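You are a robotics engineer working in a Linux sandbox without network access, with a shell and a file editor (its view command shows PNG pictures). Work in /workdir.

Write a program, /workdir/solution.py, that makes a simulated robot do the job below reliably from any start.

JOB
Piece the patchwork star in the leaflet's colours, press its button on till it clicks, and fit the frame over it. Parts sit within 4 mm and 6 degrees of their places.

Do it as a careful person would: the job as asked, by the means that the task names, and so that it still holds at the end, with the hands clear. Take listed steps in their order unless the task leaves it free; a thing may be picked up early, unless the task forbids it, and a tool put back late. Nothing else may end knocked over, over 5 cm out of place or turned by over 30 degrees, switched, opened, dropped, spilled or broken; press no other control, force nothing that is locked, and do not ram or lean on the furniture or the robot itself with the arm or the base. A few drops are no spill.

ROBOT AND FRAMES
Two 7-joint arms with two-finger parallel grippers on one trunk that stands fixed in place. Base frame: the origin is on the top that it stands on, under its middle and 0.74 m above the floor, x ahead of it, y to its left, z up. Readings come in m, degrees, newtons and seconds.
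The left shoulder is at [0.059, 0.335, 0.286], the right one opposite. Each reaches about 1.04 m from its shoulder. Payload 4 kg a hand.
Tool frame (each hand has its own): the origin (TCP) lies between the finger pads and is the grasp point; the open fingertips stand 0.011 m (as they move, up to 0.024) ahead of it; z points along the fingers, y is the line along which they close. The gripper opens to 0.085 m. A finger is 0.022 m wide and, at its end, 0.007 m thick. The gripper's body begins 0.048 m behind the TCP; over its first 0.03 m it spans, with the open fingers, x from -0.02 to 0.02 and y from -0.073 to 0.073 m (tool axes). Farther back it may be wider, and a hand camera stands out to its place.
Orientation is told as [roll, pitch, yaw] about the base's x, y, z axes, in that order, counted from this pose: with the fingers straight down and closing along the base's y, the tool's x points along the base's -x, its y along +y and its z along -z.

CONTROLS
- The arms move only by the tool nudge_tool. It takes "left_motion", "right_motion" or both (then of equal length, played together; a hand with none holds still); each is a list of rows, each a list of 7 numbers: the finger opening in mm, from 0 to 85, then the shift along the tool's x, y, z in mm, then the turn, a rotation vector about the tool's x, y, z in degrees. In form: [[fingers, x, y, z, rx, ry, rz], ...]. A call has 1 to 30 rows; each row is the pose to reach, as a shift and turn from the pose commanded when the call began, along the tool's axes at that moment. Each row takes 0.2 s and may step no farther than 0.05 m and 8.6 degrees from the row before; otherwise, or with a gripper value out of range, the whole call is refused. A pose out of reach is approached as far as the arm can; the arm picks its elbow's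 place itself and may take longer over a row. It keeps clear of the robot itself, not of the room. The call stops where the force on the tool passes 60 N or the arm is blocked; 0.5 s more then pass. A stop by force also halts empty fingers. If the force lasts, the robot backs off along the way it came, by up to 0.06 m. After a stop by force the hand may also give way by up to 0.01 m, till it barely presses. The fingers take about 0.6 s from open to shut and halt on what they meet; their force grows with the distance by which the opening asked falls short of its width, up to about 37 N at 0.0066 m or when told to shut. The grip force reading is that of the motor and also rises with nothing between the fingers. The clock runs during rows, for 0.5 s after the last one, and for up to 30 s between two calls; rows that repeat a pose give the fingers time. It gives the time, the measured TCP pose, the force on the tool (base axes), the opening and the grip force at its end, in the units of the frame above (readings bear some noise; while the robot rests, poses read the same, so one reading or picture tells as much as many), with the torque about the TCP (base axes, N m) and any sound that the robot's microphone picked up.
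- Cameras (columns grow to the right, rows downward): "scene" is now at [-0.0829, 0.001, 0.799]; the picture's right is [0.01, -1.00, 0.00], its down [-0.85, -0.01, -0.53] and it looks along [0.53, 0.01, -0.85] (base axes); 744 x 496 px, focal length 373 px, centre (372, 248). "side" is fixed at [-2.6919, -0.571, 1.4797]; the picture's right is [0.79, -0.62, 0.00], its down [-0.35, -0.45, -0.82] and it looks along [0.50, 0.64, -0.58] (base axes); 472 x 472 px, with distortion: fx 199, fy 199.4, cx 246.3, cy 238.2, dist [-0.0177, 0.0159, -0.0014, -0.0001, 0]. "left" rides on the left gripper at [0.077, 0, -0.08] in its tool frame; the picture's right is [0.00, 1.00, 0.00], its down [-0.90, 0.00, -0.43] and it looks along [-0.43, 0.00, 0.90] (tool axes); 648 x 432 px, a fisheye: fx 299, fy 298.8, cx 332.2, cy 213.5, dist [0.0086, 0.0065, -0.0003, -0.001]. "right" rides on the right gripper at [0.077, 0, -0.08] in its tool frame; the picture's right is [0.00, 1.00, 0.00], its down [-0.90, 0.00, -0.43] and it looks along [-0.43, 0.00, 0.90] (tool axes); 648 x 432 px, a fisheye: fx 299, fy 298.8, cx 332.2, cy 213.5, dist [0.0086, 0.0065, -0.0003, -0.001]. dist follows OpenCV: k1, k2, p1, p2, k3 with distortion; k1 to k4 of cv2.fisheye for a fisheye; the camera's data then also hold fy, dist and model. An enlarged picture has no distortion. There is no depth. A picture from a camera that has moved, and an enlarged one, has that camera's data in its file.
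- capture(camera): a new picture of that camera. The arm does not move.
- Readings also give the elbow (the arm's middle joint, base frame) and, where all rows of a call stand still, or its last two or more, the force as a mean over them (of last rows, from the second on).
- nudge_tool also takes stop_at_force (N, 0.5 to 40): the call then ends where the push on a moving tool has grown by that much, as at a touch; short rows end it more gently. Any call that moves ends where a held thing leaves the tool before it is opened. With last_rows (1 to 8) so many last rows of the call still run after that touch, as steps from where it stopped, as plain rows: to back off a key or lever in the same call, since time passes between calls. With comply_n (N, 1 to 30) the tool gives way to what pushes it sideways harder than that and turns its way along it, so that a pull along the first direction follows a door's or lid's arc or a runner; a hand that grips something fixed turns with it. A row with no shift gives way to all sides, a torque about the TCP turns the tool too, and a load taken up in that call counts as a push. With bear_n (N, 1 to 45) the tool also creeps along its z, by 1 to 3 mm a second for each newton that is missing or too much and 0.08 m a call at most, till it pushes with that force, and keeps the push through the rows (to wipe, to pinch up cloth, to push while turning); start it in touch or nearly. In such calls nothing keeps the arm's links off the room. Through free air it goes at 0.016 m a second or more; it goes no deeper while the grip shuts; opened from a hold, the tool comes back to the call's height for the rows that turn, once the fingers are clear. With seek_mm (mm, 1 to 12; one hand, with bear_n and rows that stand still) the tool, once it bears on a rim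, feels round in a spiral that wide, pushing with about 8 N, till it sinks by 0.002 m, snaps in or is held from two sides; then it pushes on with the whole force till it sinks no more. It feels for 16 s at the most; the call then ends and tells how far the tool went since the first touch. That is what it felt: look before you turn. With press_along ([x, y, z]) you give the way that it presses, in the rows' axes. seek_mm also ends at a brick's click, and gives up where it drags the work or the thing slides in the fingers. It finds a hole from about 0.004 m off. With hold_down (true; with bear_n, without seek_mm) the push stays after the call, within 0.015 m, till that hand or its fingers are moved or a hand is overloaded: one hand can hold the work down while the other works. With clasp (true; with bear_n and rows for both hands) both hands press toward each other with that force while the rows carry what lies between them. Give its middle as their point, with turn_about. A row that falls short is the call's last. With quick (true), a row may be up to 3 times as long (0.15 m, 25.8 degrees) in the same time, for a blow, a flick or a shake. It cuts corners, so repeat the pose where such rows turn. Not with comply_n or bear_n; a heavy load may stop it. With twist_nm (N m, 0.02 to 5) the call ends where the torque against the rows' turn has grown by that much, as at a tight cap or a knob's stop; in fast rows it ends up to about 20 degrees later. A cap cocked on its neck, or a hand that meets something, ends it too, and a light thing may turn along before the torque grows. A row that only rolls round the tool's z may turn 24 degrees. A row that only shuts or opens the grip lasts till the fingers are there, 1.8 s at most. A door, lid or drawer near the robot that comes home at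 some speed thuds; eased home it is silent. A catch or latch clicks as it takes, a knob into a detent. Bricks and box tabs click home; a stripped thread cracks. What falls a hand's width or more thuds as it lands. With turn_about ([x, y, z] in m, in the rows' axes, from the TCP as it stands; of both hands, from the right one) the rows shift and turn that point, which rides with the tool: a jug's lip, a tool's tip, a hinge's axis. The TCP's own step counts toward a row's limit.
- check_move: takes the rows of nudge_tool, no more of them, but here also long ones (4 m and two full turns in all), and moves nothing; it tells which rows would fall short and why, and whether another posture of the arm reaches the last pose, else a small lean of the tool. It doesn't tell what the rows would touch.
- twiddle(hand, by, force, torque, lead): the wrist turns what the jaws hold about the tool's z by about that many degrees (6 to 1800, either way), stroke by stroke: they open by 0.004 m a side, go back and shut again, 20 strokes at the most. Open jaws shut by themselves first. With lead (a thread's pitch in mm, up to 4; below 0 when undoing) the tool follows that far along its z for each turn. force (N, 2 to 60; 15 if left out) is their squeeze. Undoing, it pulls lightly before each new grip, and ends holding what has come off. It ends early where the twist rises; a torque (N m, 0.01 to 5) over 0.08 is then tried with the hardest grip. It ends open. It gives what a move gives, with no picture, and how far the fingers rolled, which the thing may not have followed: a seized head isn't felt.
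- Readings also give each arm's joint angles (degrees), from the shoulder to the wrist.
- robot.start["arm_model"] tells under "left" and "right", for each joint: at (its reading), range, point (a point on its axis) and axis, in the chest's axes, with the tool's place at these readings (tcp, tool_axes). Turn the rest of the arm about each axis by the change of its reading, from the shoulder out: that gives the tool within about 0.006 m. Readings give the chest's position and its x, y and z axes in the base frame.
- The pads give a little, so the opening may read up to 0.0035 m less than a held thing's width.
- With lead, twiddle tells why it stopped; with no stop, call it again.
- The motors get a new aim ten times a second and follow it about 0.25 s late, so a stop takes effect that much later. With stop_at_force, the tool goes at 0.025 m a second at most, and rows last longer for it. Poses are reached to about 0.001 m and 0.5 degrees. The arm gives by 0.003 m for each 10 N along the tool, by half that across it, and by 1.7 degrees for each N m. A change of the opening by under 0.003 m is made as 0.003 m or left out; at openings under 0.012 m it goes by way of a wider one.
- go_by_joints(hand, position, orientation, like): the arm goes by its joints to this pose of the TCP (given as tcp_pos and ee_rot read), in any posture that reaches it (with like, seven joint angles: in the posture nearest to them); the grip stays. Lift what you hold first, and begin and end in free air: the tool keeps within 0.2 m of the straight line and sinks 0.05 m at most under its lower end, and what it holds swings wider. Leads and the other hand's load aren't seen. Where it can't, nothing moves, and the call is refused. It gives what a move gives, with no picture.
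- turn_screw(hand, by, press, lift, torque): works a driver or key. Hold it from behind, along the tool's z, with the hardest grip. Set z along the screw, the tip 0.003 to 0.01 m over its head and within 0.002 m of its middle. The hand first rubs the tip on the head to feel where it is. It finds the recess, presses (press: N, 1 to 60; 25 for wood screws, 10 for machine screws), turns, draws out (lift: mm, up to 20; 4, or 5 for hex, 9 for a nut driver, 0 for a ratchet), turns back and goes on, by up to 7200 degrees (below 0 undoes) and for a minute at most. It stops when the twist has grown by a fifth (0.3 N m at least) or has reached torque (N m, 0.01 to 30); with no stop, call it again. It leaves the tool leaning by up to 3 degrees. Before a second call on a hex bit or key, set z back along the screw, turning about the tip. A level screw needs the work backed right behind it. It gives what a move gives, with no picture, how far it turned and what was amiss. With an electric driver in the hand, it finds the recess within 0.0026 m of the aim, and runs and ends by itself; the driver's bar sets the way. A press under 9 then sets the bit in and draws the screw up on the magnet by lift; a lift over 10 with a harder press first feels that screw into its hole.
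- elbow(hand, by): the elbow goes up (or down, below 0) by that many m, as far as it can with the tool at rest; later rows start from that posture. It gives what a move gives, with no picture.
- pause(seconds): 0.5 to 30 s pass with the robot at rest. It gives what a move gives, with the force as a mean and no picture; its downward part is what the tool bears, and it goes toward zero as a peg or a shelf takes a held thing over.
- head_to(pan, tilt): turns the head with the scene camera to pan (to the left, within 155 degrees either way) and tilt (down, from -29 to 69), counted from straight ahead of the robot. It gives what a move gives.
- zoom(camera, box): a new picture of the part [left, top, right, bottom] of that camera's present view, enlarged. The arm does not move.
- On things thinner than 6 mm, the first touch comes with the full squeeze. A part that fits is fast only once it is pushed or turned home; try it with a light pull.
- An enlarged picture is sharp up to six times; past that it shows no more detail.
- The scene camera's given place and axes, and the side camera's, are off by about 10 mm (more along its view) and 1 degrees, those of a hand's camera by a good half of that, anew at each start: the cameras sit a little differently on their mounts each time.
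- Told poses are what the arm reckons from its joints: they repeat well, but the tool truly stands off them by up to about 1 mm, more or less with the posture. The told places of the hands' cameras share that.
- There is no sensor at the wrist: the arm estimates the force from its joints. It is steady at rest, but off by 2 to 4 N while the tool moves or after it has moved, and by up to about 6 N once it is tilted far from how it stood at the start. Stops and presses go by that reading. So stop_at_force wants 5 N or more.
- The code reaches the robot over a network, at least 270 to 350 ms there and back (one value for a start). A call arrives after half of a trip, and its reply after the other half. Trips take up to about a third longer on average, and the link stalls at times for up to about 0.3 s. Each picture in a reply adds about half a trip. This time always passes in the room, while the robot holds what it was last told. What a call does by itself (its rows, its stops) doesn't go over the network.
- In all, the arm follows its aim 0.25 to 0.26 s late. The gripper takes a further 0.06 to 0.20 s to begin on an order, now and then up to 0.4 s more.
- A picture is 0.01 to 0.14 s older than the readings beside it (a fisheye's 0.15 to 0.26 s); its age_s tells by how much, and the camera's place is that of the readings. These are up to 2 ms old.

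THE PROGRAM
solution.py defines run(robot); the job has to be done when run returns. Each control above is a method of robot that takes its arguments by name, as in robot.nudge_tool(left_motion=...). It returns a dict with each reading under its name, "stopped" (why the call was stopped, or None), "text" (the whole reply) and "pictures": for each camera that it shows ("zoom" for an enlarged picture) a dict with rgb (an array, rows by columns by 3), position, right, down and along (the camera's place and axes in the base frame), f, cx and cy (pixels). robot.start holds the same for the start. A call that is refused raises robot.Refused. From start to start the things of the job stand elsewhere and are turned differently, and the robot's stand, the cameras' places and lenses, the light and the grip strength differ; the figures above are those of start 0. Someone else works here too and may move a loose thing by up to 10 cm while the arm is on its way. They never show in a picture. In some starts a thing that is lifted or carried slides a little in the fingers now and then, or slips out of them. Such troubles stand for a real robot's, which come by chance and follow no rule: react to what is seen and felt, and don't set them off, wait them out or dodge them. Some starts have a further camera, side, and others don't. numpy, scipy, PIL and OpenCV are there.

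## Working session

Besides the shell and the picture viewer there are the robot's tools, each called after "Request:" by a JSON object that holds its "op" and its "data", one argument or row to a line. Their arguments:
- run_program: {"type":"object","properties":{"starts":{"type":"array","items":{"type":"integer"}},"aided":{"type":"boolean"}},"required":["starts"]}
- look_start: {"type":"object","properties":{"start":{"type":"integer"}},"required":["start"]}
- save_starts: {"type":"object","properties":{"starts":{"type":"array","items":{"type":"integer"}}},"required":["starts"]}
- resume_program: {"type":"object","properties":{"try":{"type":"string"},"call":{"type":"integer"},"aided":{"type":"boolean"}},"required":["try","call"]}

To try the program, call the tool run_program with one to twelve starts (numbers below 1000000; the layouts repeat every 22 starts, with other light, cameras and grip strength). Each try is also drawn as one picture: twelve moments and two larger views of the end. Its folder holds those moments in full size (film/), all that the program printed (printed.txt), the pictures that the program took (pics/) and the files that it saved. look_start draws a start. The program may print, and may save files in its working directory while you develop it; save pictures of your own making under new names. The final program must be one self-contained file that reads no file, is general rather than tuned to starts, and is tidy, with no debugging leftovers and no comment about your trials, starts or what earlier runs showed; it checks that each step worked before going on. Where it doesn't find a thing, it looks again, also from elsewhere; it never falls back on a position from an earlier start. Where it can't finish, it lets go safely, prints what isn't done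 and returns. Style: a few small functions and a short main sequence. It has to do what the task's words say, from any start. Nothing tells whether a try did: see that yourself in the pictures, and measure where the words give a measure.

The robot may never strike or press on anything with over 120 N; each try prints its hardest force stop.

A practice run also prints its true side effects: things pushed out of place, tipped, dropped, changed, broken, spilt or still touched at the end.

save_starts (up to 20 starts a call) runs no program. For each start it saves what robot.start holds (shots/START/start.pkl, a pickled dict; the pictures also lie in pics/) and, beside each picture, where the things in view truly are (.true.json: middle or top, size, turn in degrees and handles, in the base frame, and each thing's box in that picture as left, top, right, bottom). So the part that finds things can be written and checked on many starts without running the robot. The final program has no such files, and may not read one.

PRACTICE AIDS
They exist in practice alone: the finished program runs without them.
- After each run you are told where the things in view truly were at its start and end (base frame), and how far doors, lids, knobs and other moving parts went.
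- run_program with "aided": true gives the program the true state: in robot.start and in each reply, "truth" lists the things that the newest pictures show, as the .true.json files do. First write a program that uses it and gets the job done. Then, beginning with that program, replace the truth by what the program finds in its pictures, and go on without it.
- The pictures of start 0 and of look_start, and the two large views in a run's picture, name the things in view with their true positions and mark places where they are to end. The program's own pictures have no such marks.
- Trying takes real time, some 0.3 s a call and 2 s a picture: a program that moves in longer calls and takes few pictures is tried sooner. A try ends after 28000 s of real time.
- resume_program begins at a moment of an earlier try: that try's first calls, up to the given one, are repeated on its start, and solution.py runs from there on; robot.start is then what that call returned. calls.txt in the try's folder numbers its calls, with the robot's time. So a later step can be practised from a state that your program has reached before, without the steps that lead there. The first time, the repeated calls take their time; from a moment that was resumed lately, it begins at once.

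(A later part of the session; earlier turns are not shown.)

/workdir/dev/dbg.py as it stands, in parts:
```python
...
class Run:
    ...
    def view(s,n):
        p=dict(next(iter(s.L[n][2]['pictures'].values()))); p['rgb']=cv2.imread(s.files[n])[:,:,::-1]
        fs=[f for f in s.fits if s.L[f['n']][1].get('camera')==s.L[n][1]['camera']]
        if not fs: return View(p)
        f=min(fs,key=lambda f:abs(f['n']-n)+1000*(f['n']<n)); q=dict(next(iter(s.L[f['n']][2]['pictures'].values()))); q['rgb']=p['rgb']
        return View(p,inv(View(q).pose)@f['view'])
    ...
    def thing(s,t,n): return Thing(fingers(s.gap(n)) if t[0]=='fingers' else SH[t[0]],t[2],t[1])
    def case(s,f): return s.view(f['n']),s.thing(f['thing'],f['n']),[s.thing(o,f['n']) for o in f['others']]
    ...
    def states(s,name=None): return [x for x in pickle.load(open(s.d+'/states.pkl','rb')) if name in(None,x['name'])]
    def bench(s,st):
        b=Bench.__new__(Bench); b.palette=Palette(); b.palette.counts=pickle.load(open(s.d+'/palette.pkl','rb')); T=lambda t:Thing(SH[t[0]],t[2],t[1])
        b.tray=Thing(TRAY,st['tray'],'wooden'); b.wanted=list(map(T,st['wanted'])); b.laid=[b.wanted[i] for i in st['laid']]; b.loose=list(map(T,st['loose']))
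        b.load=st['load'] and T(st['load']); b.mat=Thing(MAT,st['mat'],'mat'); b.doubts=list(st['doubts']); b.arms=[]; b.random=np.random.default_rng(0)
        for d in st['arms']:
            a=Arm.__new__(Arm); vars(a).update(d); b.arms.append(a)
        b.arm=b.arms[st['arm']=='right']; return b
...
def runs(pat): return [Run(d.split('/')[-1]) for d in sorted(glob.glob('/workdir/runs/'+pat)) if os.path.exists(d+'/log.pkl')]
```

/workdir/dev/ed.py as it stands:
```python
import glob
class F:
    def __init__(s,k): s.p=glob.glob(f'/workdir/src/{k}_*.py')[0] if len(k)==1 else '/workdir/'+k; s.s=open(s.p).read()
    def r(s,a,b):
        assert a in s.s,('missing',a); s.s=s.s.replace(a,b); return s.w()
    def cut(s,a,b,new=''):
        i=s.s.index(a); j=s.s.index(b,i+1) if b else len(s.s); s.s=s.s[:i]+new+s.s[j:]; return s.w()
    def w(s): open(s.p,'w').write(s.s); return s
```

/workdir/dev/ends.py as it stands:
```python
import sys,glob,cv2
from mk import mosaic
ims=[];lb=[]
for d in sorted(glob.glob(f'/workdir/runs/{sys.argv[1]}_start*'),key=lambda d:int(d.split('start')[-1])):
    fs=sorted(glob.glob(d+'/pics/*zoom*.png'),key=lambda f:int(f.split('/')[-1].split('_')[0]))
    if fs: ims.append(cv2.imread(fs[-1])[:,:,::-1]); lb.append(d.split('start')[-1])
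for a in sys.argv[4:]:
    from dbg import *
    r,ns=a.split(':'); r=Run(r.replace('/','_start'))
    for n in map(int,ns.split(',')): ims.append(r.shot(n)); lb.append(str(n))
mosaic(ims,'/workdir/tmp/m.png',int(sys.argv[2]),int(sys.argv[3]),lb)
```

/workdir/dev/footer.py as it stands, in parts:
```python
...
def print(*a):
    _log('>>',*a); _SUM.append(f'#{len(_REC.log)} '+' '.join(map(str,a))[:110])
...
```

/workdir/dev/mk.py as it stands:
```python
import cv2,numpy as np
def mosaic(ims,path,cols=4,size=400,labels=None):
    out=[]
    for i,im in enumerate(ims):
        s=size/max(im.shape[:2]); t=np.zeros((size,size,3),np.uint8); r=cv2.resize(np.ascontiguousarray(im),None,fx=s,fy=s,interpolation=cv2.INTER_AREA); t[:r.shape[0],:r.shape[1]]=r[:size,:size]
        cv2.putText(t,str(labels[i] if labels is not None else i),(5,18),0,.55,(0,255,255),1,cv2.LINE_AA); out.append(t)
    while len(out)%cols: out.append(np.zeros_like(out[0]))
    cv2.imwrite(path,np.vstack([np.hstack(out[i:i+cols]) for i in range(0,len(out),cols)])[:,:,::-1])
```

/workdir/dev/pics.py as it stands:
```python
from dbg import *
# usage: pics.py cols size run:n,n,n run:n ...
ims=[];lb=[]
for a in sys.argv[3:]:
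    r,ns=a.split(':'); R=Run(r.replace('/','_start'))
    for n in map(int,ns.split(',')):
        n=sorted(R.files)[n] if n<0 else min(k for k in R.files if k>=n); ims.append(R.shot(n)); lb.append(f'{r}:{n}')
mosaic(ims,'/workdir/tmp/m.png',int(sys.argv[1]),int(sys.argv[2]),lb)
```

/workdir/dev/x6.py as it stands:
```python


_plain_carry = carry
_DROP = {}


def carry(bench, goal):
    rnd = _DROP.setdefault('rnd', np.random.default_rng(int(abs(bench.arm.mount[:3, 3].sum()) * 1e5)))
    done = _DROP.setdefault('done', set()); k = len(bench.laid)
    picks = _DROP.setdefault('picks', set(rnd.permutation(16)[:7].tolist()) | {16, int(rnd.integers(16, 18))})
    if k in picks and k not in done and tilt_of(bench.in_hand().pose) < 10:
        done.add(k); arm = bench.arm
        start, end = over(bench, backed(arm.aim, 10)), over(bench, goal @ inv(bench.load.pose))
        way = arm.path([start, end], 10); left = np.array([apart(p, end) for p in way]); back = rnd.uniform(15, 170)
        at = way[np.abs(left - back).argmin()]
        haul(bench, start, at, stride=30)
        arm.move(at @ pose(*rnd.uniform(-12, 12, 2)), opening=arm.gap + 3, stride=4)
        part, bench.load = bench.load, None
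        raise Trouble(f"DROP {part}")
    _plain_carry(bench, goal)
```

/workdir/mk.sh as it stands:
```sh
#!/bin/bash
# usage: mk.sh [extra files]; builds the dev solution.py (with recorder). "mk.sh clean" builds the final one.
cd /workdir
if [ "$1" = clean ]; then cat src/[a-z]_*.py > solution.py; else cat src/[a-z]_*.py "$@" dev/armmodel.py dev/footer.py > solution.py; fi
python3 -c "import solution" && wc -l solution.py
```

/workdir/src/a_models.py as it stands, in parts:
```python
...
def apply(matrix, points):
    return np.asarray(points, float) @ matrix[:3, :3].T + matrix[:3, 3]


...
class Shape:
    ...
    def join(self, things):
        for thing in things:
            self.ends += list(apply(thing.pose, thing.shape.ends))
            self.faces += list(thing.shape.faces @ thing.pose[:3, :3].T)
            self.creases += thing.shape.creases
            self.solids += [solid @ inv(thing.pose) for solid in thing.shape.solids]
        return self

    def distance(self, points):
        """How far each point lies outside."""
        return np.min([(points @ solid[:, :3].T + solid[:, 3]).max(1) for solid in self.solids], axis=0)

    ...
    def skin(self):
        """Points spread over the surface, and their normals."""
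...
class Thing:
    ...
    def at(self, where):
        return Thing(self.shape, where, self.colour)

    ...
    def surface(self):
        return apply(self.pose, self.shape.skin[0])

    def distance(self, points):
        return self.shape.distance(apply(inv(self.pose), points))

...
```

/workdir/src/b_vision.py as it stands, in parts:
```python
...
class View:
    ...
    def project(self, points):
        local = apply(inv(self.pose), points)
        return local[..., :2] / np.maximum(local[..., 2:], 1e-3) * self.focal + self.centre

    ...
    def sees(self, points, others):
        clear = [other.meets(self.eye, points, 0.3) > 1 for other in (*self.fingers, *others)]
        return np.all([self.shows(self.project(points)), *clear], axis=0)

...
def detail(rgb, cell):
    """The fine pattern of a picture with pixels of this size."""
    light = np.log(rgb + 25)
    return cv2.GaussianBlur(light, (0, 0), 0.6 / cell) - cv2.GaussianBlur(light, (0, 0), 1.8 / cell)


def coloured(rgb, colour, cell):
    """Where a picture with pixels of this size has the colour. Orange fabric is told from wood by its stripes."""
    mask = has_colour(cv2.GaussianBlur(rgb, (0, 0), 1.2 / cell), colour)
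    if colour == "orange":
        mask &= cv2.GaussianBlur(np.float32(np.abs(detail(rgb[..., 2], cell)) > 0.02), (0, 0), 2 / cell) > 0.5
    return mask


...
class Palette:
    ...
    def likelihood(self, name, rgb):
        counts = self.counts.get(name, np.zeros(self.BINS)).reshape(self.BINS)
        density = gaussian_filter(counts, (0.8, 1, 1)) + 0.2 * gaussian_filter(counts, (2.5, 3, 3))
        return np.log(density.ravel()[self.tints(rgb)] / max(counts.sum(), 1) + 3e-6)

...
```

```bash
cd /workdir; cat > dev/t21.py <<'E'
from dbg import *
import dbg
def parts(pal,view,thing):
    points, grain = thing.surface()[thing.shape.skin[1][:, 2] > 0.8], view.grain(thing.middle)
    x, y = np.int32(view.project(points[view.sees(points, ())])).T
    rgb = cv2.GaussianBlur(view.rgb, (0, 0), 1 / grain)[y, x]
    own, *ground = [pal.likelihood(name, rgb) for name in (thing.colour, "wooden", "mat")]
    fitting = (own > np.max(ground, axis=0)) | coloured(view.rgb, thing.colour, grain)[y, x]
    P,N=thing.shape.skin; top = apply(thing.pose, P[(N[:, 2] > 0.8) & (thing.shape.distance(P * [1, 1, 0.5]) < -5.5)])
    x, y = np.int32(view.project(top[view.sees(top, ())])).T; v=detail(view.rgb,grain)[y,x]
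    return round(fitting.mean(),2), round(float(np.median(np.abs(v[:,2]))),3), round(float((rgb.min(1)>250).mean()),2)
for r in runs('030*'):
    b=r.bench(r.states()[-1]); out={}
    for f in r.fits:
        if f['who'] in('measure_load','measure') and f['thing'][1]=='cream' and f['s']>.6:
            v,t,o=r.case(f); v.fingers=o[:1]; out[f['n']]=(f['who'][8:9],*parts(b.palette,v,t.at(f['T'])))
    print(r.name,' '.join(f'{n}{w}:{a}/{d}/{s}' for n,(w,a,d,s) in out.items()))
E
./py t21.py; for a in "49 237 239" "50 427 429" "51 344 347" "52 236 239"; do set -- $a; ./show 030/$1 $2 $3 | cut -c1-200; done; ./py pics.py 2 500 030/63:144 030/48:200
```

```text
030_start48 25:1.0/0.048/0.0 68:1.0/0.039/0.14 70:1.0/0.048/0.0 75l:0.93/0.047/0.0 81:1.0/0.049/0.0 83:1.0/0.049/0.0 106:0.82/0.011/0.0 144:1.0/0.05/0.01 149l:1.0/0.048/0.0 155:1.0/0.046/0.0 157:1.0/0.046/0.0 162l:0.99/0.043/0.0 168:1.0/0.048/0.0 173:1.0/0.048/0.0 232:0.99/0.049/0.0 237l:0.96/0.048/0.0 243:1.0/0.046/0.0
030_start49 25:1.0/0.051/0.0 30l:0.99/0.049/0.0 36:1.0/0.052/0.0 38:1.0/0.048/0.0 61:1.0/0.047/0.0 66l:0.99/0.05/0.0 72:1.0/0.046/0.0 74:1.0/0.048/0.0 79l:0.99/0.047/0.0 85:1.0/0.049/0.0 87:1.0/0.048/0.0 92l:0.93/0.045/0.0 98:1.0/0.047/0.0
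030_start50 25:1.0/0.052/0.0 30l:0.99/0.049/0.0 36:1.0/0.053/0.0 38:1.0/0.05/0.0 91:1.0/0.045/0.0 93:1.0/0.048/0.0 98l:1.0/0.052/0.0 104:1.0/0.051/0.0 106:1.0/0.046/0.0 111l:1.0/0.046/0.0 117:1.0/0.049/0.0 122:1.0/0.049/0.0 156:1.0/0.054/0.0 161l:0.95/0.044/0.0 167:1.0/0.053/0.0
030_start51 25:1.0/0.049/0.0 30l:1.0/0.048/0.0 36:0.99/0.051/0.0 38:1.0/0.052/0.0 74l:0.99/0.048/0.0 80:1.0/0.049/0.0 82:1.0/0.05/0.0 120l:0.88/0.054/0.0 126:0.98/0.049/0.0 128:1.0/0.051/0.0 162:1.0/0.056/0.0 167l:1.0/0.05/0.0 173:1.0/0.049/0.0
030_start52 25:1.0/0.049/0.0 88:1.0/0.048/0.0 93l:1.0/0.05/0.0 99:1.0/0.049/0.0 101:1.0/0.049/0.0 106l:1.0/0.05/0.0 112:1.0/0.049/0.0 114:1.0/0.045/0.0 119l:1.0/0.053/0.0 125:1.0/0.048/0.0 127:1.0/0.048/0.0 132l:1.0/0.052/0.0 138:1.0/0.046/0.0
030_start63 25:1.0/0.049/0.0 63l:0.8/0.044/0.0 69:0.98/0.05/0.0 75:0.98/0.051/0.0 78:0.97/0.05/0.0 101:0.58/0.01/0.0 139:0.96/0.049/0.0 144l:0.51/0.042/0.0 179:1.0/0.044/0.0 184l:0.98/0.049/0.0 190:1.0/0.048/0.0 192:1.0/0.049/0.0
#237 t538.0 l n2 g50 [616.3 147.4 66.9] [-23.7 -5.5 122.3] F [0.8 0.5 0.3] gap 50.8 OFF [-0.4 0.0 -0.5][0.1 0.2 -0.2]
#238 t540.0 l n6 g50 [623.6 150.8 48.8] [-23.6 -5.5 122.3] F [0.3 0.4 0.4] gap 50.8 OFF [-0.0 -0.6 -0.3][0.0 0.3 -0.1]
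#239 t541.9 l n2 g26 [624.8 149.2 53.5] [-23.9 -4.9 122.5] F [0.4 -1.6 6.1] gap 25.6 OFF [1.2 -2.2 4.4][-0.3 -0.3 0.0]
>> Trouble: the fingers have missed the pink triangle
#239 == let_go
#427 t902.3 l n2 g50 [377.2 -85.3 63.8] [-0.2 0.1 67.7] F [-0.3 0.4 2.1] gap 50.4 OFF [-0.1 -0.3 -0.4][-0.2 -0.1 -0.1]
#428 t904.3 l n6 g50 [377.3 -84.7 44.2] [-0.2 0.1 67.7] F [0.0 -0.7 1.6] gap 50.4 OFF [0.0 0.3 -0.0][-0.2 -0.1 -0.1]
#429 t905.7 l n2 g26 [377.5 -84.8 44.4] [-0.2 0.1 67.7] F [0.0 -0.6 1.3] gap 26.4 OFF [0.2 0.2 0.2][-0.2 -0.1 -0.1]
>> Trouble: the fingers have missed the blue diamond
#429 == let_go
#344 t756.4 l n7 g50 [410.1 -97.6 94.1] [-0.4 4.0 157.7] F [-1.0 -0.6 -0.2] gap 50.6 OFF [0.4 -0.5 0.2][0.1 0.0 -0.1]
#345 t758.2 l n2 g50 [409.7 -97.2 65.0] [-0.3 4.0 157.6] F [-2.1 0.0 1.5] gap 50.6 OFF [-0.0 -0.1 0.2][-0.0 0.1 -0.2]
#346 t760.4 l n7 g50 [410.3 -96.8 44.4] [-0.3 4.0 158.1] F [-1.8 -1.0 0.6] gap 50.6 OFF [0.5 0.2 -0.4][-0.0 0.1 0.3]
#347 t761.8 l n2 g26 [410.3 -96.8 44.4] [-0.3 4.0 158.1] F [-1.8 -0.9 0.7] gap 26.2 OFF [0.5 0.2 -0.4][-0.0 0.1 0.3]
>> Trouble: the fingers have missed the blue diamond
#347 == let_go
#236 t550.0 l n5 g50 [502.9 34.8 94.7] [-0.8 -11.9 -179.8] F [-1.1 -1.1 -0.5] gap 50.9 OFF [-0.6 0.4 -0.4][0.0 -0.0 -0.3]
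#237 t551.8 l n2 g50 [503.5 33.9 78.5] [-0.9 -12.0 -179.4] F [-0.4 -0.4 -0.1] gap 50.9 OFF [0.0 -0.5 -0.4][0.1 0.1 0.1]
#238 t553.8 l n6 g50 [503.6 34.3 58.9] [-0.8 -12.0 -179.4] F [-0.3 -1.0 -0.3] gap 50.9 OFF [0.1 -0.3 -0.0][0.0 0.1 0.1]
#239 t555.8 l n2 g26 [505.0 33.9 63.5] [-0.9 -11.6 -179.5] F [-0.6 -0.8 0.1] gap 25.9 stopped in row 2 (left hand): the held thing left the tool; the commanded pose is now the measured o OFF [0.0 0.0 
>> Trouble: the fingers have missed the pink triangle
#239 == let_go
```

View /workdir/tmp/m.png

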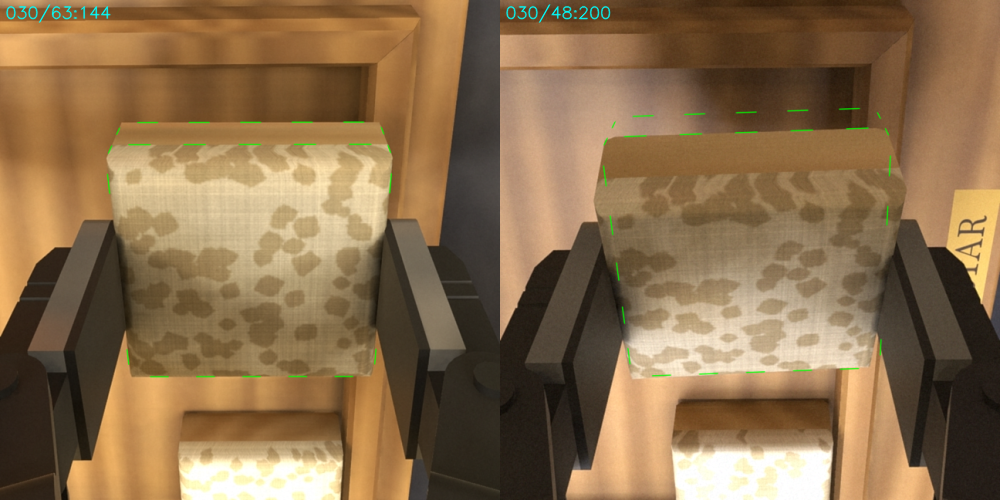

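```bash
cd /workdir/dev && python3 -c "
from ed import F
F('b').r('fitting.sum() > 0.6 * len(x)','fitting.sum() > 0.4 * len(x)')"; cd ..; ./mk.sh dev/x6.py; nproc
```

```text
1515 solution.py
2
```

Request:
{"op": "run_program", "data": {
  "starts": [51,52,63,53,54,55,56,57]
}}

```text
start 51: the program ran to its end; ended at 1549 s after 719 calls; force stops 0; side effects: none; picture: runs/031_start51/film.png
truly, at the start (base frame, m): cream square patch middle [0.127, -0.12, 0.019], turned 45.0 degrees; cream square patch middle [0.184, -0.064, 0.019], turned 45.0 degrees; cream square patch middle [0.24, -0.007, 0.019], turned 45.0 degrees; cream square patch middle [0.297, 0.049, 0.019], turned 45.0 degrees; pink triangle patch middle [0.715, 0.104, 0.019], turned 45.0 degrees; pink triangle patch middle [0.763, 0.152, 0.019], turned 45.0 degrees; pink triangle patch middle [0.811, 0.2, 0.019], turned 45.0 degrees; pink triangle patch middle [0.859, 0.248, 0.019], turned 45.0 degrees; red diamond patch middle [0.35, -0.227, 0.019], turned 135.0 degrees; blue diamond patch middle [0.209, -0.187, 0.019], turned 135.0 degrees; orange diamond patch middle [0.361, -0.035, 0.019], turned 135.0 degrees; green diamond patch middle [0.401, -0.176, 0.019], turned 135.0 degrees; red diamond patch middle [0.31, -0.086, 0.019], turned 135.0 degrees; blue diamond patch middle [0.452, -0.125, 0.019], turned 135.0 degrees; orange diamond patch middle [0.299, -0.278, 0.019], turned 135.0 degrees; green diamond patch middle [0.26, -0.136, 0.019], turned 135.0 degrees
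truly, at the end (base frame, m): cream square patch middle [0.564, 0.088, 0.031], turned 135.0 degrees; cream square patch middle [0.478, 0.002, 0.031], turned 45.0 degrees; cream square patch middle [0.393, 0.087, 0.031], turned 45.0 degrees; cream square patch middle [0.478, 0.174, 0.031], turned 44.0 degrees; pink triangle patch middle [0.525, 0.136, 0.031], turned 45.0 degrees; pink triangle patch middle [0.429, 0.136, 0.031], turned 136.0 degrees; pink triangle patch middle [0.429, 0.04, 0.031], turned -134.0 degrees; pink triangle patch middle [0.526, 0.04, 0.031], turned -45.0 degrees; red diamond patch middle [0.459, 0.045, 0.031], turned 67.0 degrees; blue diamond patch middle [0.495, 0.044, 0.031], turned 114.0 degrees; orange diamond patch middle [0.436, 0.106, 0.031], turned 159.0 degrees; green diamond patch middle [0.435, 0.07, 0.031], turned 23.0 degrees; red diamond patch middle [0.495, 0.13, 0.031], turned 68.0 degrees; blue diamond patch middle [0.46, 0.131, 0.031], turned 113.0 degrees; orange diamond patch middle [0.52, 0.07, 0.031], turned 158.0 degrees; green diamond patch middle [0.52, 0.106, 0.031], turned -156.0 degrees
#101 the cream square has slipped out
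#416 the green diamond has slipped out
#523 the blue diamond has slipped out {'let_go': 11, 'hunt': 8, 'examine': 8, 'slide': 5, 'turn_over': 2} | real 1884 cpu 331

start 52: the program ran to its end; ended at 1729 s after 775 calls; force stops 0; side effects: none; picture: runs/031_start52/film.png
truly, at the start (base frame, m): cream square patch middle [0.425, -0.345, 0.019], turned 90.0 degrees; cream square patch middle [0.425, -0.265, 0.019], turned 90.0 degrees; cream square patch middle [0.425, -0.185, 0.019], turned 90.0 degrees; cream square patch middle [0.425, -0.105, 0.019], turned 90.0 degrees; pink triangle patch middle [0.682, 0.229, 0.019], turned 90.0 degrees; pink triangle patch middle [0.682, 0.297, 0.019], turned 90.0 degrees; pink triangle patch middle [0.682, 0.365, 0.019], turned 90.0 degrees; pink triangle patch middle [0.682, 0.433, 0.019], turned 90.0 degrees; red diamond patch middle [0.658, -0.263, 0.019], turned 180.0 degrees; blue diamond patch middle [0.53, -0.335, 0.019], turned 180.0 degrees; orange diamond patch middle [0.53, -0.119, 0.019], turned 180.0 degrees; green diamond patch middle [0.658, -0.191, 0.019], turned 180.0 degrees; red diamond patch middle [0.53, -0.191, 0.019], turned 180.0 degrees; blue diamond patch middle [0.658, -0.119, 0.019], turned 180.0 degrees; orange diamond patch middle [0.658, -0.335, 0.019], turned 180.0 degrees; green diamond patch middle [0.53, -0.263, 0.019], turned 180.0 degrees
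truly, at the end (base frame, m): cream square patch middle [0.586, 0.11, 0.031], turned 90.0 degrees; cream square patch middle [0.586, -0.011, 0.031], turned 90.0 degrees; cream square patch middle [0.465, -0.011, 0.031], turned 91.0 degrees; cream square patch middle [0.464, 0.111, 0.031], turned 90.0 degrees; pink triangle patch middle [0.526, 0.118, 0.031], turned 90.0 degrees; pink triangle patch middle [0.457, 0.049, 0.031], turned 180.0 degrees; pink triangle patch middle [0.525, -0.018, 0.031], turned -89.0 degrees; pink triangle patch middle [0.594, 0.051, 0.031], turned 0.0 degrees; red diamond patch middle [0.543, 0.007, 0.031], turned -67.0 degrees; blue diamond patch middle [0.569, 0.032, 0.031], turned 157.0 degrees; orange diamond patch middle [0.483, 0.032, 0.031], turned -158.0 degrees; green diamond patch middle [0.508, 0.008, 0.031], turned -112.0 degrees; red diamond patch middle [0.508, 0.093, 0.031], turned 113.0 degrees; blue diamond patch middle [0.483, 0.067, 0.031], turned 157.0 degrees; orange diamond patch middle [0.568, 0.067, 0.031], turned -158.0 degrees; green diamond patch middle [0.544, 0.092, 0.031], turned -113.0 degrees
#113 the cream square sits badly in the fingers
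#344 the red diamond sits badly in the fingers
#378 the red diamond does not lie still {'let_go': 11, 'hunt': 9, 'examine': 9, 'turn_over': 3, 'slide': 6} | real 2038 cpu 346

start 63: the program ran to its end; ended at 1394 s after 674 calls; force stops 0; side effects: none; picture: runs/031_start63/film.png
truly, at the start (base frame, m): cream square patch middle [0.425, -0.445, 0.019], turned 90.0 degrees; cream square patch middle [0.425, -0.365, 0.019], turned 90.0 degrees; cream square patch middle [0.425, -0.285, 0.019], turned 90.0 degrees; cream square patch middle [0.425, -0.205, 0.019], turned 90.0 degrees; pink triangle patch middle [0.682, 0.129, 0.019], turned 90.0 degrees; pink triangle patch middle [0.682, 0.197, 0.019], turned 90.0 degrees; pink triangle patch middle [0.682, 0.265, 0.019], turned 90.0 degrees; pink triangle patch middle [0.682, 0.333, 0.019], turned 90.0 degrees; red diamond patch middle [0.658, -0.363, 0.019], turned 180.0 degrees; blue diamond patch middle [0.53, -0.435, 0.019], turned 180.0 degrees; orange diamond patch middle [0.53, -0.219, 0.019], turned 180.0 degrees; green diamond patch middle [0.658, -0.291, 0.019], turned 180.0 degrees; red diamond patch middle [0.53, -0.291, 0.019], turned 180.0 degrees; blue diamond patch middle [0.658, -0.219, 0.019], turned 180.0 degrees; orange diamond patch middle [0.658, -0.435, 0.019], turned 180.0 degrees; green diamond patch middle [0.53, -0.363, 0.019], turned 180.0 degrees
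truly, at the end (base frame, m): cream square patch middle [0.588, 0.01, 0.031], turned 180.0 degrees; cream square patch middle [0.587, -0.111, 0.031], turned 90.0 degrees; cream square patch middle [0.466, -0.111, 0.031], turned 179.0 degrees; cream square patch middle [0.466, 0.01, 0.031], turned 89.0 degrees; pink triangle patch middle [0.527, 0.018, 0.031], turned 90.0 degrees; pink triangle patch middle [0.459, -0.051, 0.031], turned 179.0 degrees; pink triangle patch middle [0.527, -0.118, 0.031], turned -91.0 degrees; pink triangle patch middle [0.594, -0.051, 0.031], turned -1.0 degrees; red diamond patch middle [0.544, -0.093, 0.031], turned -67.0 degrees; blue diamond patch middle [0.569, -0.069, 0.031], turned 158.0 degrees; orange diamond patch middle [0.484, -0.068, 0.031], turned -158.0 degrees; green diamond patch middle [0.508, -0.094, 0.031], turned -113.0 degrees; red diamond patch middle [0.509, -0.007, 0.031], turned -67.0 degrees; blue diamond patch middle [0.483, -0.032, 0.031], turned 157.0 degrees; orange diamond patch middle [0.569, -0.034, 0.031], turned -158.0 degrees; green diamond patch middle [0.545, -0.008, 0.031], turned -112.0 degrees
#471 the fingers have missed the red diamond {'let_go': 9, 'examine': 5, 'turn_over': 1, 'slide': 14, 'hunt': 4} | real 1672 cpu 260

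start 53: the program ran to its end; ended at 662 s after 249 calls; force stops 0; side effects: none; picture: runs/031_start53/film.png
truly, at the start (base frame, m): cream square patch middle [0.127, -0.12, 0.019], turned 45.0 degrees; cream square patch middle [0.184, -0.064, 0.019], turned 45.0 degrees; cream square patch middle [0.24, -0.007, 0.019], turned 45.0 degrees; cream square patch middle [0.297, 0.049, 0.019], turned 45.0 degrees; pink triangle patch middle [0.715, 0.104, 0.019], turned 45.0 degrees; pink triangle patch middle [0.763, 0.152, 0.019], turned 45.0 degrees; pink triangle patch middle [0.811, 0.2, 0.019], turned 45.0 degrees; pink triangle patch middle [0.859, 0.248, 0.019], turned 45.0 degrees; red diamond patch middle [0.35, -0.227, 0.019], turned 135.0 degrees; blue diamond patch middle [0.209, -0.187, 0.019], turned 135.0 degrees; orange diamond patch middle [0.361, -0.035, 0.019], turned 135.0 degrees; green diamond patch middle [0.401, -0.176, 0.019], turned 135.0 degrees; red diamond patch middle [0.31, -0.086, 0.019], turned 135.0 degrees; blue diamond patch middle [0.452, -0.125, 0.019], turned 135.0 degrees; orange diamond patch middle [0.299, -0.278, 0.019], turned 135.0 degrees; green diamond patch middle [0.26, -0.136, 0.019], turned 135.0 degrees
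truly, at the end (base frame, m): cream square patch middle [0.127, -0.12, 0.019], turned 45.0 degrees; cream square patch middle [0.311, -0.05, 0.034], turned -131.0 degrees; cream square patch middle [0.392, 0.088, 0.031], turned 45.0 degrees; cream square patch middle [0.477, 0.173, 0.031], turned 45.0 degrees; pink triangle patch middle [0.715, 0.104, 0.019], turned 45.0 degrees; pink triangle patch middle [0.763, 0.152, 0.019], turned 45.0 degrees; pink triangle patch middle [0.811, 0.2, 0.019], turned 45.0 degrees; pink triangle patch middle [0.859, 0.248, 0.019], turned 45.0 degrees; red diamond patch middle [0.35, -0.227, 0.019], turned 135.0 degrees; blue diamond patch middle [0.209, -0.187, 0.019], turned 135.0 degrees; orange diamond patch middle [0.362, -0.034, 0.019], turned 135.0 degrees; green diamond patch middle [0.401, -0.176, 0.019], turned 135.0 degrees; red diamond patch middle [0.31, -0.087, 0.019], turned 134.0 degrees; blue diamond patch middle [0.452, -0.125, 0.019], turned 135.0 degrees; orange diamond patch middle [0.299, -0.278, 0.019], turned 135.0 degrees; green diamond patch middle [0.26, -0.136, 0.019], turned 135.0 degrees
#127 the arm fell short
#156 the arm fell short
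#185 the arm fell short
#214 the arm fell short
#243 the arm fell short
#249 Not done: cream square, cream square, pink triangle, pink triangle, pink triangle, pink triangle, red diamond, {'let_go': 7, 'hunt': 6, 'examine': 6, 'slide': 1} | real 928 cpu 213

start 54: the program ran to its end; ended at 1323 s after 645 calls; force stops 0; side effects: none; picture: runs/031_start54/film.png
truly, at the start (base frame, m): cream square patch middle [0.127, -0.12, 0.019], turned 45.0 degrees; cream square patch middle [0.184, -0.064, 0.019], turned 45.0 degrees; cream square patch middle [0.24, -0.007, 0.019], turned 45.0 degrees; cream square patch middle [0.297, 0.049, 0.019], turned 45.0 degrees; pink triangle patch middle [0.715, 0.104, 0.019], turned 45.0 degrees; pink triangle patch middle [0.763, 0.152, 0.019], turned 45.0 degrees; pink triangle patch middle [0.811, 0.2, 0.019], turned 45.0 degrees; pink triangle patch middle [0.859, 0.248, 0.019], turned 45.0 degrees; red diamond patch middle [0.35, -0.227, 0.019], turned 135.0 degrees; blue diamond patch middle [0.209, -0.187, 0.019], turned 135.0 degrees; orange diamond patch middle [0.361, -0.035, 0.019], turned 135.0 degrees; green diamond patch middle [0.401, -0.176, 0.019], turned 135.0 degrees; red diamond patch middle [0.31, -0.086, 0.019], turned 135.0 degrees; blue diamond patch middle [0.452, -0.125, 0.019], turned 135.0 degrees; orange diamond patch middle [0.299, -0.278, 0.019], turned 135.0 degrees; green diamond patch middle [0.26, -0.136, 0.019], turned 135.0 degrees
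truly, at the end (base frame, m): cream square patch middle [0.563, 0.087, 0.031], turned 135.0 degrees; cream square patch middle [0.478, 0.002, 0.031], turned -45.0 degrees; cream square patch middle [0.392, 0.087, 0.031], turned 44.0 degrees; cream square patch middle [0.478, 0.173, 0.031], turned 45.0 degrees; pink triangle patch middle [0.526, 0.136, 0.031], turned 45.0 degrees; pink triangle patch middle [0.43, 0.136, 0.031], turned 134.0 degrees; pink triangle patch middle [0.431, 0.039, 0.031], turned -136.0 degrees; pink triangle patch middle [0.526, 0.04, 0.031], turned -45.0 degrees; red diamond patch middle [0.46, 0.046, 0.031], turned -113.0 degrees; blue diamond patch middle [0.495, 0.046, 0.031], turned 112.0 degrees; orange diamond patch middle [0.436, 0.106, 0.031], turned 157.0 degrees; green diamond patch middle [0.435, 0.07, 0.031], turned -158.0 degrees; red diamond patch middle [0.496, 0.129, 0.031], turned -113.0 degrees; blue diamond patch middle [0.462, 0.13, 0.031], turned 112.0 degrees; orange diamond patch middle [0.521, 0.069, 0.031], turned 157.0 degrees; green diamond patch middle [0.521, 0.105, 0.031], turned -158.0 degrees
 {'let_go': 9, 'examine': 8, 'hunt': 7, 'slide': 8} | real 1678 cpu 294

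start 55: the program ran to its end; ended at 1841 s after 850 calls; force stops 0; side effects: none; picture: runs/031_start55/film.png
truly, at the start (base frame, m): cream square patch middle [0.127, -0.12, 0.019], turned 45.0 degrees; cream square patch middle [0.184, -0.064, 0.019], turned 45.0 degrees; cream square patch middle [0.24, -0.007, 0.019], turned 45.0 degrees; cream square patch middle [0.297, 0.049, 0.019], turned 45.0 degrees; pink triangle patch middle [0.715, 0.104, 0.019], turned 45.0 degrees; pink triangle patch middle [0.763, 0.152, 0.019], turned 45.0 degrees; pink triangle patch middle [0.811, 0.2, 0.019], turned 45.0 degrees; pink triangle patch middle [0.859, 0.248, 0.019], turned 45.0 degrees; red diamond patch middle [0.35, -0.227, 0.019], turned 135.0 degrees; blue diamond patch middle [0.209, -0.187, 0.019], turned 135.0 degrees; orange diamond patch middle [0.361, -0.035, 0.019], turned 135.0 degrees; green diamond patch middle [0.401, -0.176, 0.019], turned 135.0 degrees; red diamond patch middle [0.31, -0.086, 0.019], turned 135.0 degrees; blue diamond patch middle [0.452, -0.125, 0.019], turned 135.0 degrees; orange diamond patch middle [0.299, -0.278, 0.019], turned 135.0 degrees; green diamond patch middle [0.26, -0.136, 0.019], turned 135.0 degrees
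truly, at the end (base frame, m): cream square patch middle [0.563, 0.089, 0.031], turned 135.0 degrees; cream square patch middle [0.477, 0.002, 0.031], turned 45.0 degrees; cream square patch middle [0.391, 0.089, 0.031], turned 45.0 degrees; cream square patch middle [0.477, 0.174, 0.031], turned 45.0 degrees; pink triangle patch middle [0.526, 0.137, 0.031], turned 44.0 degrees; pink triangle patch middle [0.429, 0.136, 0.031], turned 135.0 degrees; pink triangle patch middle [0.429, 0.041, 0.031], turned -135.0 degrees; pink triangle patch middle [0.525, 0.041, 0.031], turned -45.0 degrees; red diamond patch middle [0.46, 0.046, 0.031], turned 68.0 degrees; blue diamond patch middle [0.495, 0.046, 0.031], turned 113.0 degrees; orange diamond patch middle [0.434, 0.107, 0.031], turned 158.0 degrees; green diamond patch middle [0.434, 0.072, 0.031], turned -158.0 degrees; red diamond patch middle [0.495, 0.131, 0.031], turned -112.0 degrees; blue diamond patch middle [0.459, 0.132, 0.031], turned 112.0 degrees; orange diamond patch middle [0.52, 0.071, 0.031], turned 157.0 degrees; green diamond patch middle [0.519, 0.106, 0.031], turned -157.0 degrees
#62 the cream square has slipped out
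#95 the cream square sits badly in the fingers
#266 the cream square sits badly in the fingers
#304 the cream square does not lie still
#690 the blue diamond has slipped out {'let_go': 13, 'hunt': 10, 'examine': 14, 'slide': 8, 'turn_over': 2} | real 2197 cpu 426

start 56: the program ran to its end; ended at 1624 s after 774 calls; force stops 0; side effects: none; picture: runs/031_start56/film.png
truly, at the start (base frame, m): cream square patch middle [0.127, -0.12, 0.019], turned 45.0 degrees; cream square patch middle [0.184, -0.064, 0.019], turned 45.0 degrees; cream square patch middle [0.24, -0.007, 0.019], turned 45.0 degrees; cream square patch middle [0.297, 0.049, 0.019], turned 45.0 degrees; pink triangle patch middle [0.715, 0.104, 0.019], turned 45.0 degrees; pink triangle patch middle [0.763, 0.152, 0.019], turned 45.0 degrees; pink triangle patch middle [0.811, 0.2, 0.019], turned 45.0 degrees; pink triangle patch middle [0.859, 0.248, 0.019], turned 45.0 degrees; red diamond patch middle [0.35, -0.227, 0.019], turned 135.0 degrees; blue diamond patch middle [0.209, -0.187, 0.019], turned 135.0 degrees; orange diamond patch middle [0.361, -0.035, 0.019], turned 135.0 degrees; green diamond patch middle [0.401, -0.176, 0.019], turned 135.0 degrees; red diamond patch middle [0.31, -0.086, 0.019], turned 135.0 degrees; blue diamond patch middle [0.452, -0.125, 0.019], turned 135.0 degrees; orange diamond patch middle [0.299, -0.278, 0.019], turned 135.0 degrees; green diamond patch middle [0.26, -0.136, 0.019], turned 135.0 degrees
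truly, at the end (base frame, m): cream square patch middle [0.562, 0.087, 0.031], turned 135.0 degrees; cream square patch middle [0.477, 0.003, 0.031], turned 46.0 degrees; cream square patch middle [0.391, 0.088, 0.031], turned 45.0 degrees; cream square patch middle [0.476, 0.173, 0.031], turned 45.0 degrees; pink triangle patch middle [0.429, 0.136, 0.031], turned 135.0 degrees; pink triangle patch middle [0.525, 0.137, 0.031], turned 45.0 degrees; pink triangle patch middle [0.428, 0.04, 0.031], turned -135.0 degrees; pink triangle patch middle [0.525, 0.04, 0.031], turned -45.0 degrees; red diamond patch middle [0.459, 0.046, 0.031], turned 68.0 degrees; blue diamond patch middle [0.494, 0.045, 0.031], turned 113.0 degrees; orange diamond patch middle [0.434, 0.106, 0.031], turned 158.0 degrees; green diamond patch middle [0.434, 0.07, 0.031], turned -158.0 degrees; red diamond patch middle [0.495, 0.13, 0.031], turned -113.0 degrees; blue diamond patch middle [0.46, 0.13, 0.031], turned 113.0 degrees; orange diamond patch middle [0.518, 0.069, 0.031], turned 158.0 degrees; green diamond patch middle [0.52, 0.106, 0.031], turned -158.0 degrees
#126 the cream square sits badly in the fingers
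#507 the fingers have missed the red diamond {'let_go': 11, 'hunt': 9, 'examine': 10, 'unhem': 1, 'slide': 11, 'turn_over': 1} | real 1999 cpu 376

start 57: the program ran to its end; ended at 1239 s after 616 calls; force stops 0; side effects: none; picture: runs/031_start57/film.png
truly, at the start (base frame, m): cream square patch middle [0.127, -0.12, 0.019], turned 45.0 degrees; cream square patch middle [0.184, -0.064, 0.019], turned 45.0 degrees; cream square patch middle [0.24, -0.007, 0.019], turned 45.0 degrees; cream square patch middle [0.297, 0.049, 0.019], turned 45.0 degrees; pink triangle patch middle [0.715, 0.104, 0.019], turned 45.0 degrees; pink triangle patch middle [0.763, 0.152, 0.019], turned 45.0 degrees; pink triangle patch middle [0.811, 0.2, 0.019], turned 45.0 degrees; pink triangle patch middle [0.859, 0.248, 0.019], turned 45.0 degrees; red diamond patch middle [0.35, -0.227, 0.019], turned 135.0 degrees; blue diamond patch middle [0.209, -0.187, 0.019], turned 135.0 degrees; orange diamond patch middle [0.361, -0.035, 0.019], turned 135.0 degrees; green diamond patch middle [0.401, -0.176, 0.019], turned 135.0 degrees; red diamond patch middle [0.31, -0.086, 0.019], turned 135.0 degrees; blue diamond patch middle [0.452, -0.125, 0.019], turned 135.0 degrees; orange diamond patch middle [0.299, -0.278, 0.019], turned 135.0 degrees; green diamond patch middle [0.26, -0.136, 0.019], turned 135.0 degrees
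truly, at the end (base frame, m): cream square patch middle [0.563, 0.089, 0.031], turned 135.0 degrees; cream square patch middle [0.477, 0.004, 0.031], turned 45.0 degrees; cream square patch middle [0.391, 0.089, 0.031], turned 45.0 degrees; cream square patch middle [0.477, 0.175, 0.031], turned 45.0 degrees; pink triangle patch middle [0.525, 0.136, 0.031], turned 45.0 degrees; pink triangle patch middle [0.43, 0.136, 0.031], turned 135.0 degrees; pink triangle patch middle [0.429, 0.04, 0.031], turned -136.0 degrees; pink triangle patch middle [0.526, 0.04, 0.031], turned -45.0 degrees; red diamond patch middle [0.46, 0.047, 0.031], turned 68.0 degrees; blue diamond patch middle [0.495, 0.046, 0.031], turned 112.0 degrees; orange diamond patch middle [0.434, 0.105, 0.031], turned 157.0 degrees; green diamond patch middle [0.434, 0.07, 0.031], turned -157.0 degrees; red diamond patch middle [0.495, 0.13, 0.031], turned -113.0 degrees; blue diamond patch middle [0.46, 0.131, 0.031], turned 113.0 degrees; orange diamond patch middle [0.52, 0.071, 0.031], turned 158.0 degrees; green diamond patch middle [0.52, 0.106, 0.031], turned -158.0 degrees
#72 the cream square sits badly in the fingers {'let_go': 9, 'hunt': 7, 'examine': 8, 'slide': 6} | real 1607 cpu 296
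```

```bash
cd /workdir; ./py ends.py 031 4 330; ./show 031/53 118 130 q | grep -v check_patches | cut -c1-260;  ./show 031/52 371 378 | grep -v check_patches | cut -c1-160; ./show 031/55 297 304 | grep -v check_patches | cut -c1-160
```

```text
#118 t297.6 l n4 g85 [214.2 -92.9 184.1] [-0.1 10.0 135.2] F [1.8 1.0 0.3] gap 85.3 q [54 23 -25 105 20 46 -46] OFF [0.2 -0.6 -0.5][0.0 -0.0 0.1]
#120 t300.1 l n5 g85 [341.7 35.8 184.6] [0.0 10.0 135.2] F [1.3 -1.6 0.3] gap 85.3 q [25 17 -25 113 13 41 -14] OFF [0.6 0.7 0.0][-0.0 0.0 0.1]
#122 t302.6 l n4 g85 [215.3 34.2 184.2] [-0.2 10.0 135.2] F [2.2 0.3 -0.2] gap 85.3 q [39 9 -29 124 13 38 -33] OFF [0.5 0.2 -0.4][0.1 -0.1 0.2]
#123 fit pose_in cream square s=0.67 [317.1 -41.4 34.2] yaw -35.7 tilt 89.6 d [-0.8 1.9 0.4 5.2 2.5 -1.4]
   -> ('[311.3 -49.5 34.3]', 90)
#124 t311.7 l n7 g85 [433.1 134.0 189.4] [-0.1 9.9 135.3] F [2.5 0.4 0.8] gap 85.3 q [8 18 -21 110 6 42 12] OFF [0.3 0.8 -0.1][0.1 0.0 0.4]
#125 == install cream square
#125 == bring cream square
#126 t317.7 l n16 g65 [305.3 -57.0 104.7] [-0.1 55.6 -129.9] F [0.7 0.9 1.1] gap 65.3 q [99 63 35 75 13 80 -127] left hand out of reach, approached as far as the arm can: row 15 (row 15: the arm would meet the oth OFF [0.0 0.0 0.0][0.0 0.0 0.0]
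#127 t318.8 l n2 g65 [304.8 -57.9 104.9] [-0.2 55.5 -130.0] F [0.3 1.3 1.0] gap 65.3 q [99 63 35 75 13 81 -127] left hand out of reach, approached as far as the arm can: row 1 (row 1: the arm would meet the other OFF [0.0 0.0 0.0][-0.0 0.0 0.0]
>> Trouble: the arm fell short
#127 == let_go
#128 t320.3 l n2 g73 [304.9 -57.9 104.7] [-0.8 55.9 -130.5] F [0.4 1.9 1.7] gap 73.1 q [99 64 35 74 13 81 -127] OFF [0.1 0.0 -0.2][0.5 -0.0 -0.0]
#129 t321.5 l n7 g73 [304.9 -57.9 104.8] [-0.8 55.9 -130.5] F [0.4 1.8 1.6] gap 73.1 q [99 64 35 74 13 81 -127] left hand out of reach, approached as far as the arm can: row 1 (row 1: the arm would meet the other OFF [0.0 0.0 0.0][-0.0 0.0 -0.0]
#130 t328.7 l n18 g73 [430.0 473.1 368.2] [0.3 0.1 -160.0] F [1.7 -0.5 0.4] gap 73.1 q [2 11 30 83 -6 86 8] OFF [-2.4 2.4 -1.8][-0.2 -0.2 -0.0]
#371 t867.8 l n4 g85 [373.8 -170.8 193.1] [0.0 10.1 -179.6] F [-0.4 0.0 -1.0] gap 85.1 OFF [-0.5 -0.6 -0.5][0.0 -0.1 0.1]
#372 fit pose_in red diamond s=0.72 [470.8 -189.7 29.2] yaw 45.2 tilt 179.6 d [-0.5 -0.9 -1.5 -4.7 4.6 -0.3]
   -> ('[470.7 -189.8 19.2]', 180)
#373 t877.0 l n7 g85 [463.0 50.6 189.2] [0.0 10.1 -179.8] F [-1.1 -0.3 -1.1] gap 85.1 OFF [-0.0 0.5 0.2][0.0 -0.1 -0.1]
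#374 == install red diamond
#374 == bring red diamond
#375 t881.3 l n7 g50 [469.1 -190.5 94.0] [0.2 3.8 -157.5] F [-1.2 1.4 -2.8] gap 50.6 OFF [-0.0 -0.3 -0.3][0.1 -0.0 -0.2]
#376 t886.5 l n19 g50 [471.5 -188.4 93.6] [-0.1 4.3 67.5] F [-1.8 0.4 -0.3] gap 50.6 OFF [0.0 -0.4 -0.6][0.1 -0.1 -0.2]
#377 t891.8 l n20 g50 [468.8 -190.4 94.2] [0.6 3.9 -157.4] F [-0.2 0.2 -1.3] gap 50.6 OFF [-0.3 -0.2 -0.1][-0.2 -0.3 -0.1]
#378 t894.7 l n8 g50 [471.5 -188.1 94.3] [0.0 -4.4 -112.4] F [1.0 0.5 -0.9] gap 50.6 OFF [0.0 -0.1 0.1][0.0 0.0 -0.1]
>> Trouble: the red diamond does not lie still
#378 == let_go
#297 t712.7 l n14 g65 [570.6 -56.9 93.9] [0.1 0.0 -135.2] F [0.5 0.1 -0.6] gap 64.8 OFF [0.1 -0.1 -0.3][-0.1 -0.1 0.1]
#298 fit measure cream square s=0.82 [570.3 -56.8 9.7] yaw 44.7 tilt 0.0 d [1.3 0.1 0.0 0.0 0.0 -0.3]
#299 t717.4 l n14 g65 [570.3 -57.3 94.2] [-0.3 0.0 134.6] F [2.1 -0.1 1.5] gap 64.8 OFF [-0.0 -0.5 -0.0][0.2 -0.2 -0.1]
#300 fit measure cream square s=0.83 [570.7 -56.8 9.7] yaw 44.7 tilt 0.0 d [-0.0 -0.2 0.0 0.0 0.0 -0.3]
#301 t722.1 l n13 g65 [571.1 -56.5 94.3] [-0.1 0.1 44.4] F [0.0 0.2 0.6] gap 64.8 OFF [0.4 0.3 0.1][-0.1 0.0 -0.3]
#302 fit measure cream square s=0.86 [570.4 -57.1 9.7] yaw 44.7 tilt 0.0 d [1.1 -0.0 0.0 0.0 0.0 -0.3]
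#303 t729.4 l n26 g65 [570.3 -57.7 94.2] [0.0 -0.2 -135.2] F [1.0 1.5 1.2] gap 64.8 OFF [-0.1 -0.6 -0.0][-0.1 0.1 0.1]
#304 fit measure cream square s=0.83 [570.3 -56.9 9.7] yaw 44.7 tilt 0.0 d [0.1 0.2 0.0 0.0 0.0 0.0]
>> Trouble: the cream square does not lie still
#304 == let_go
```

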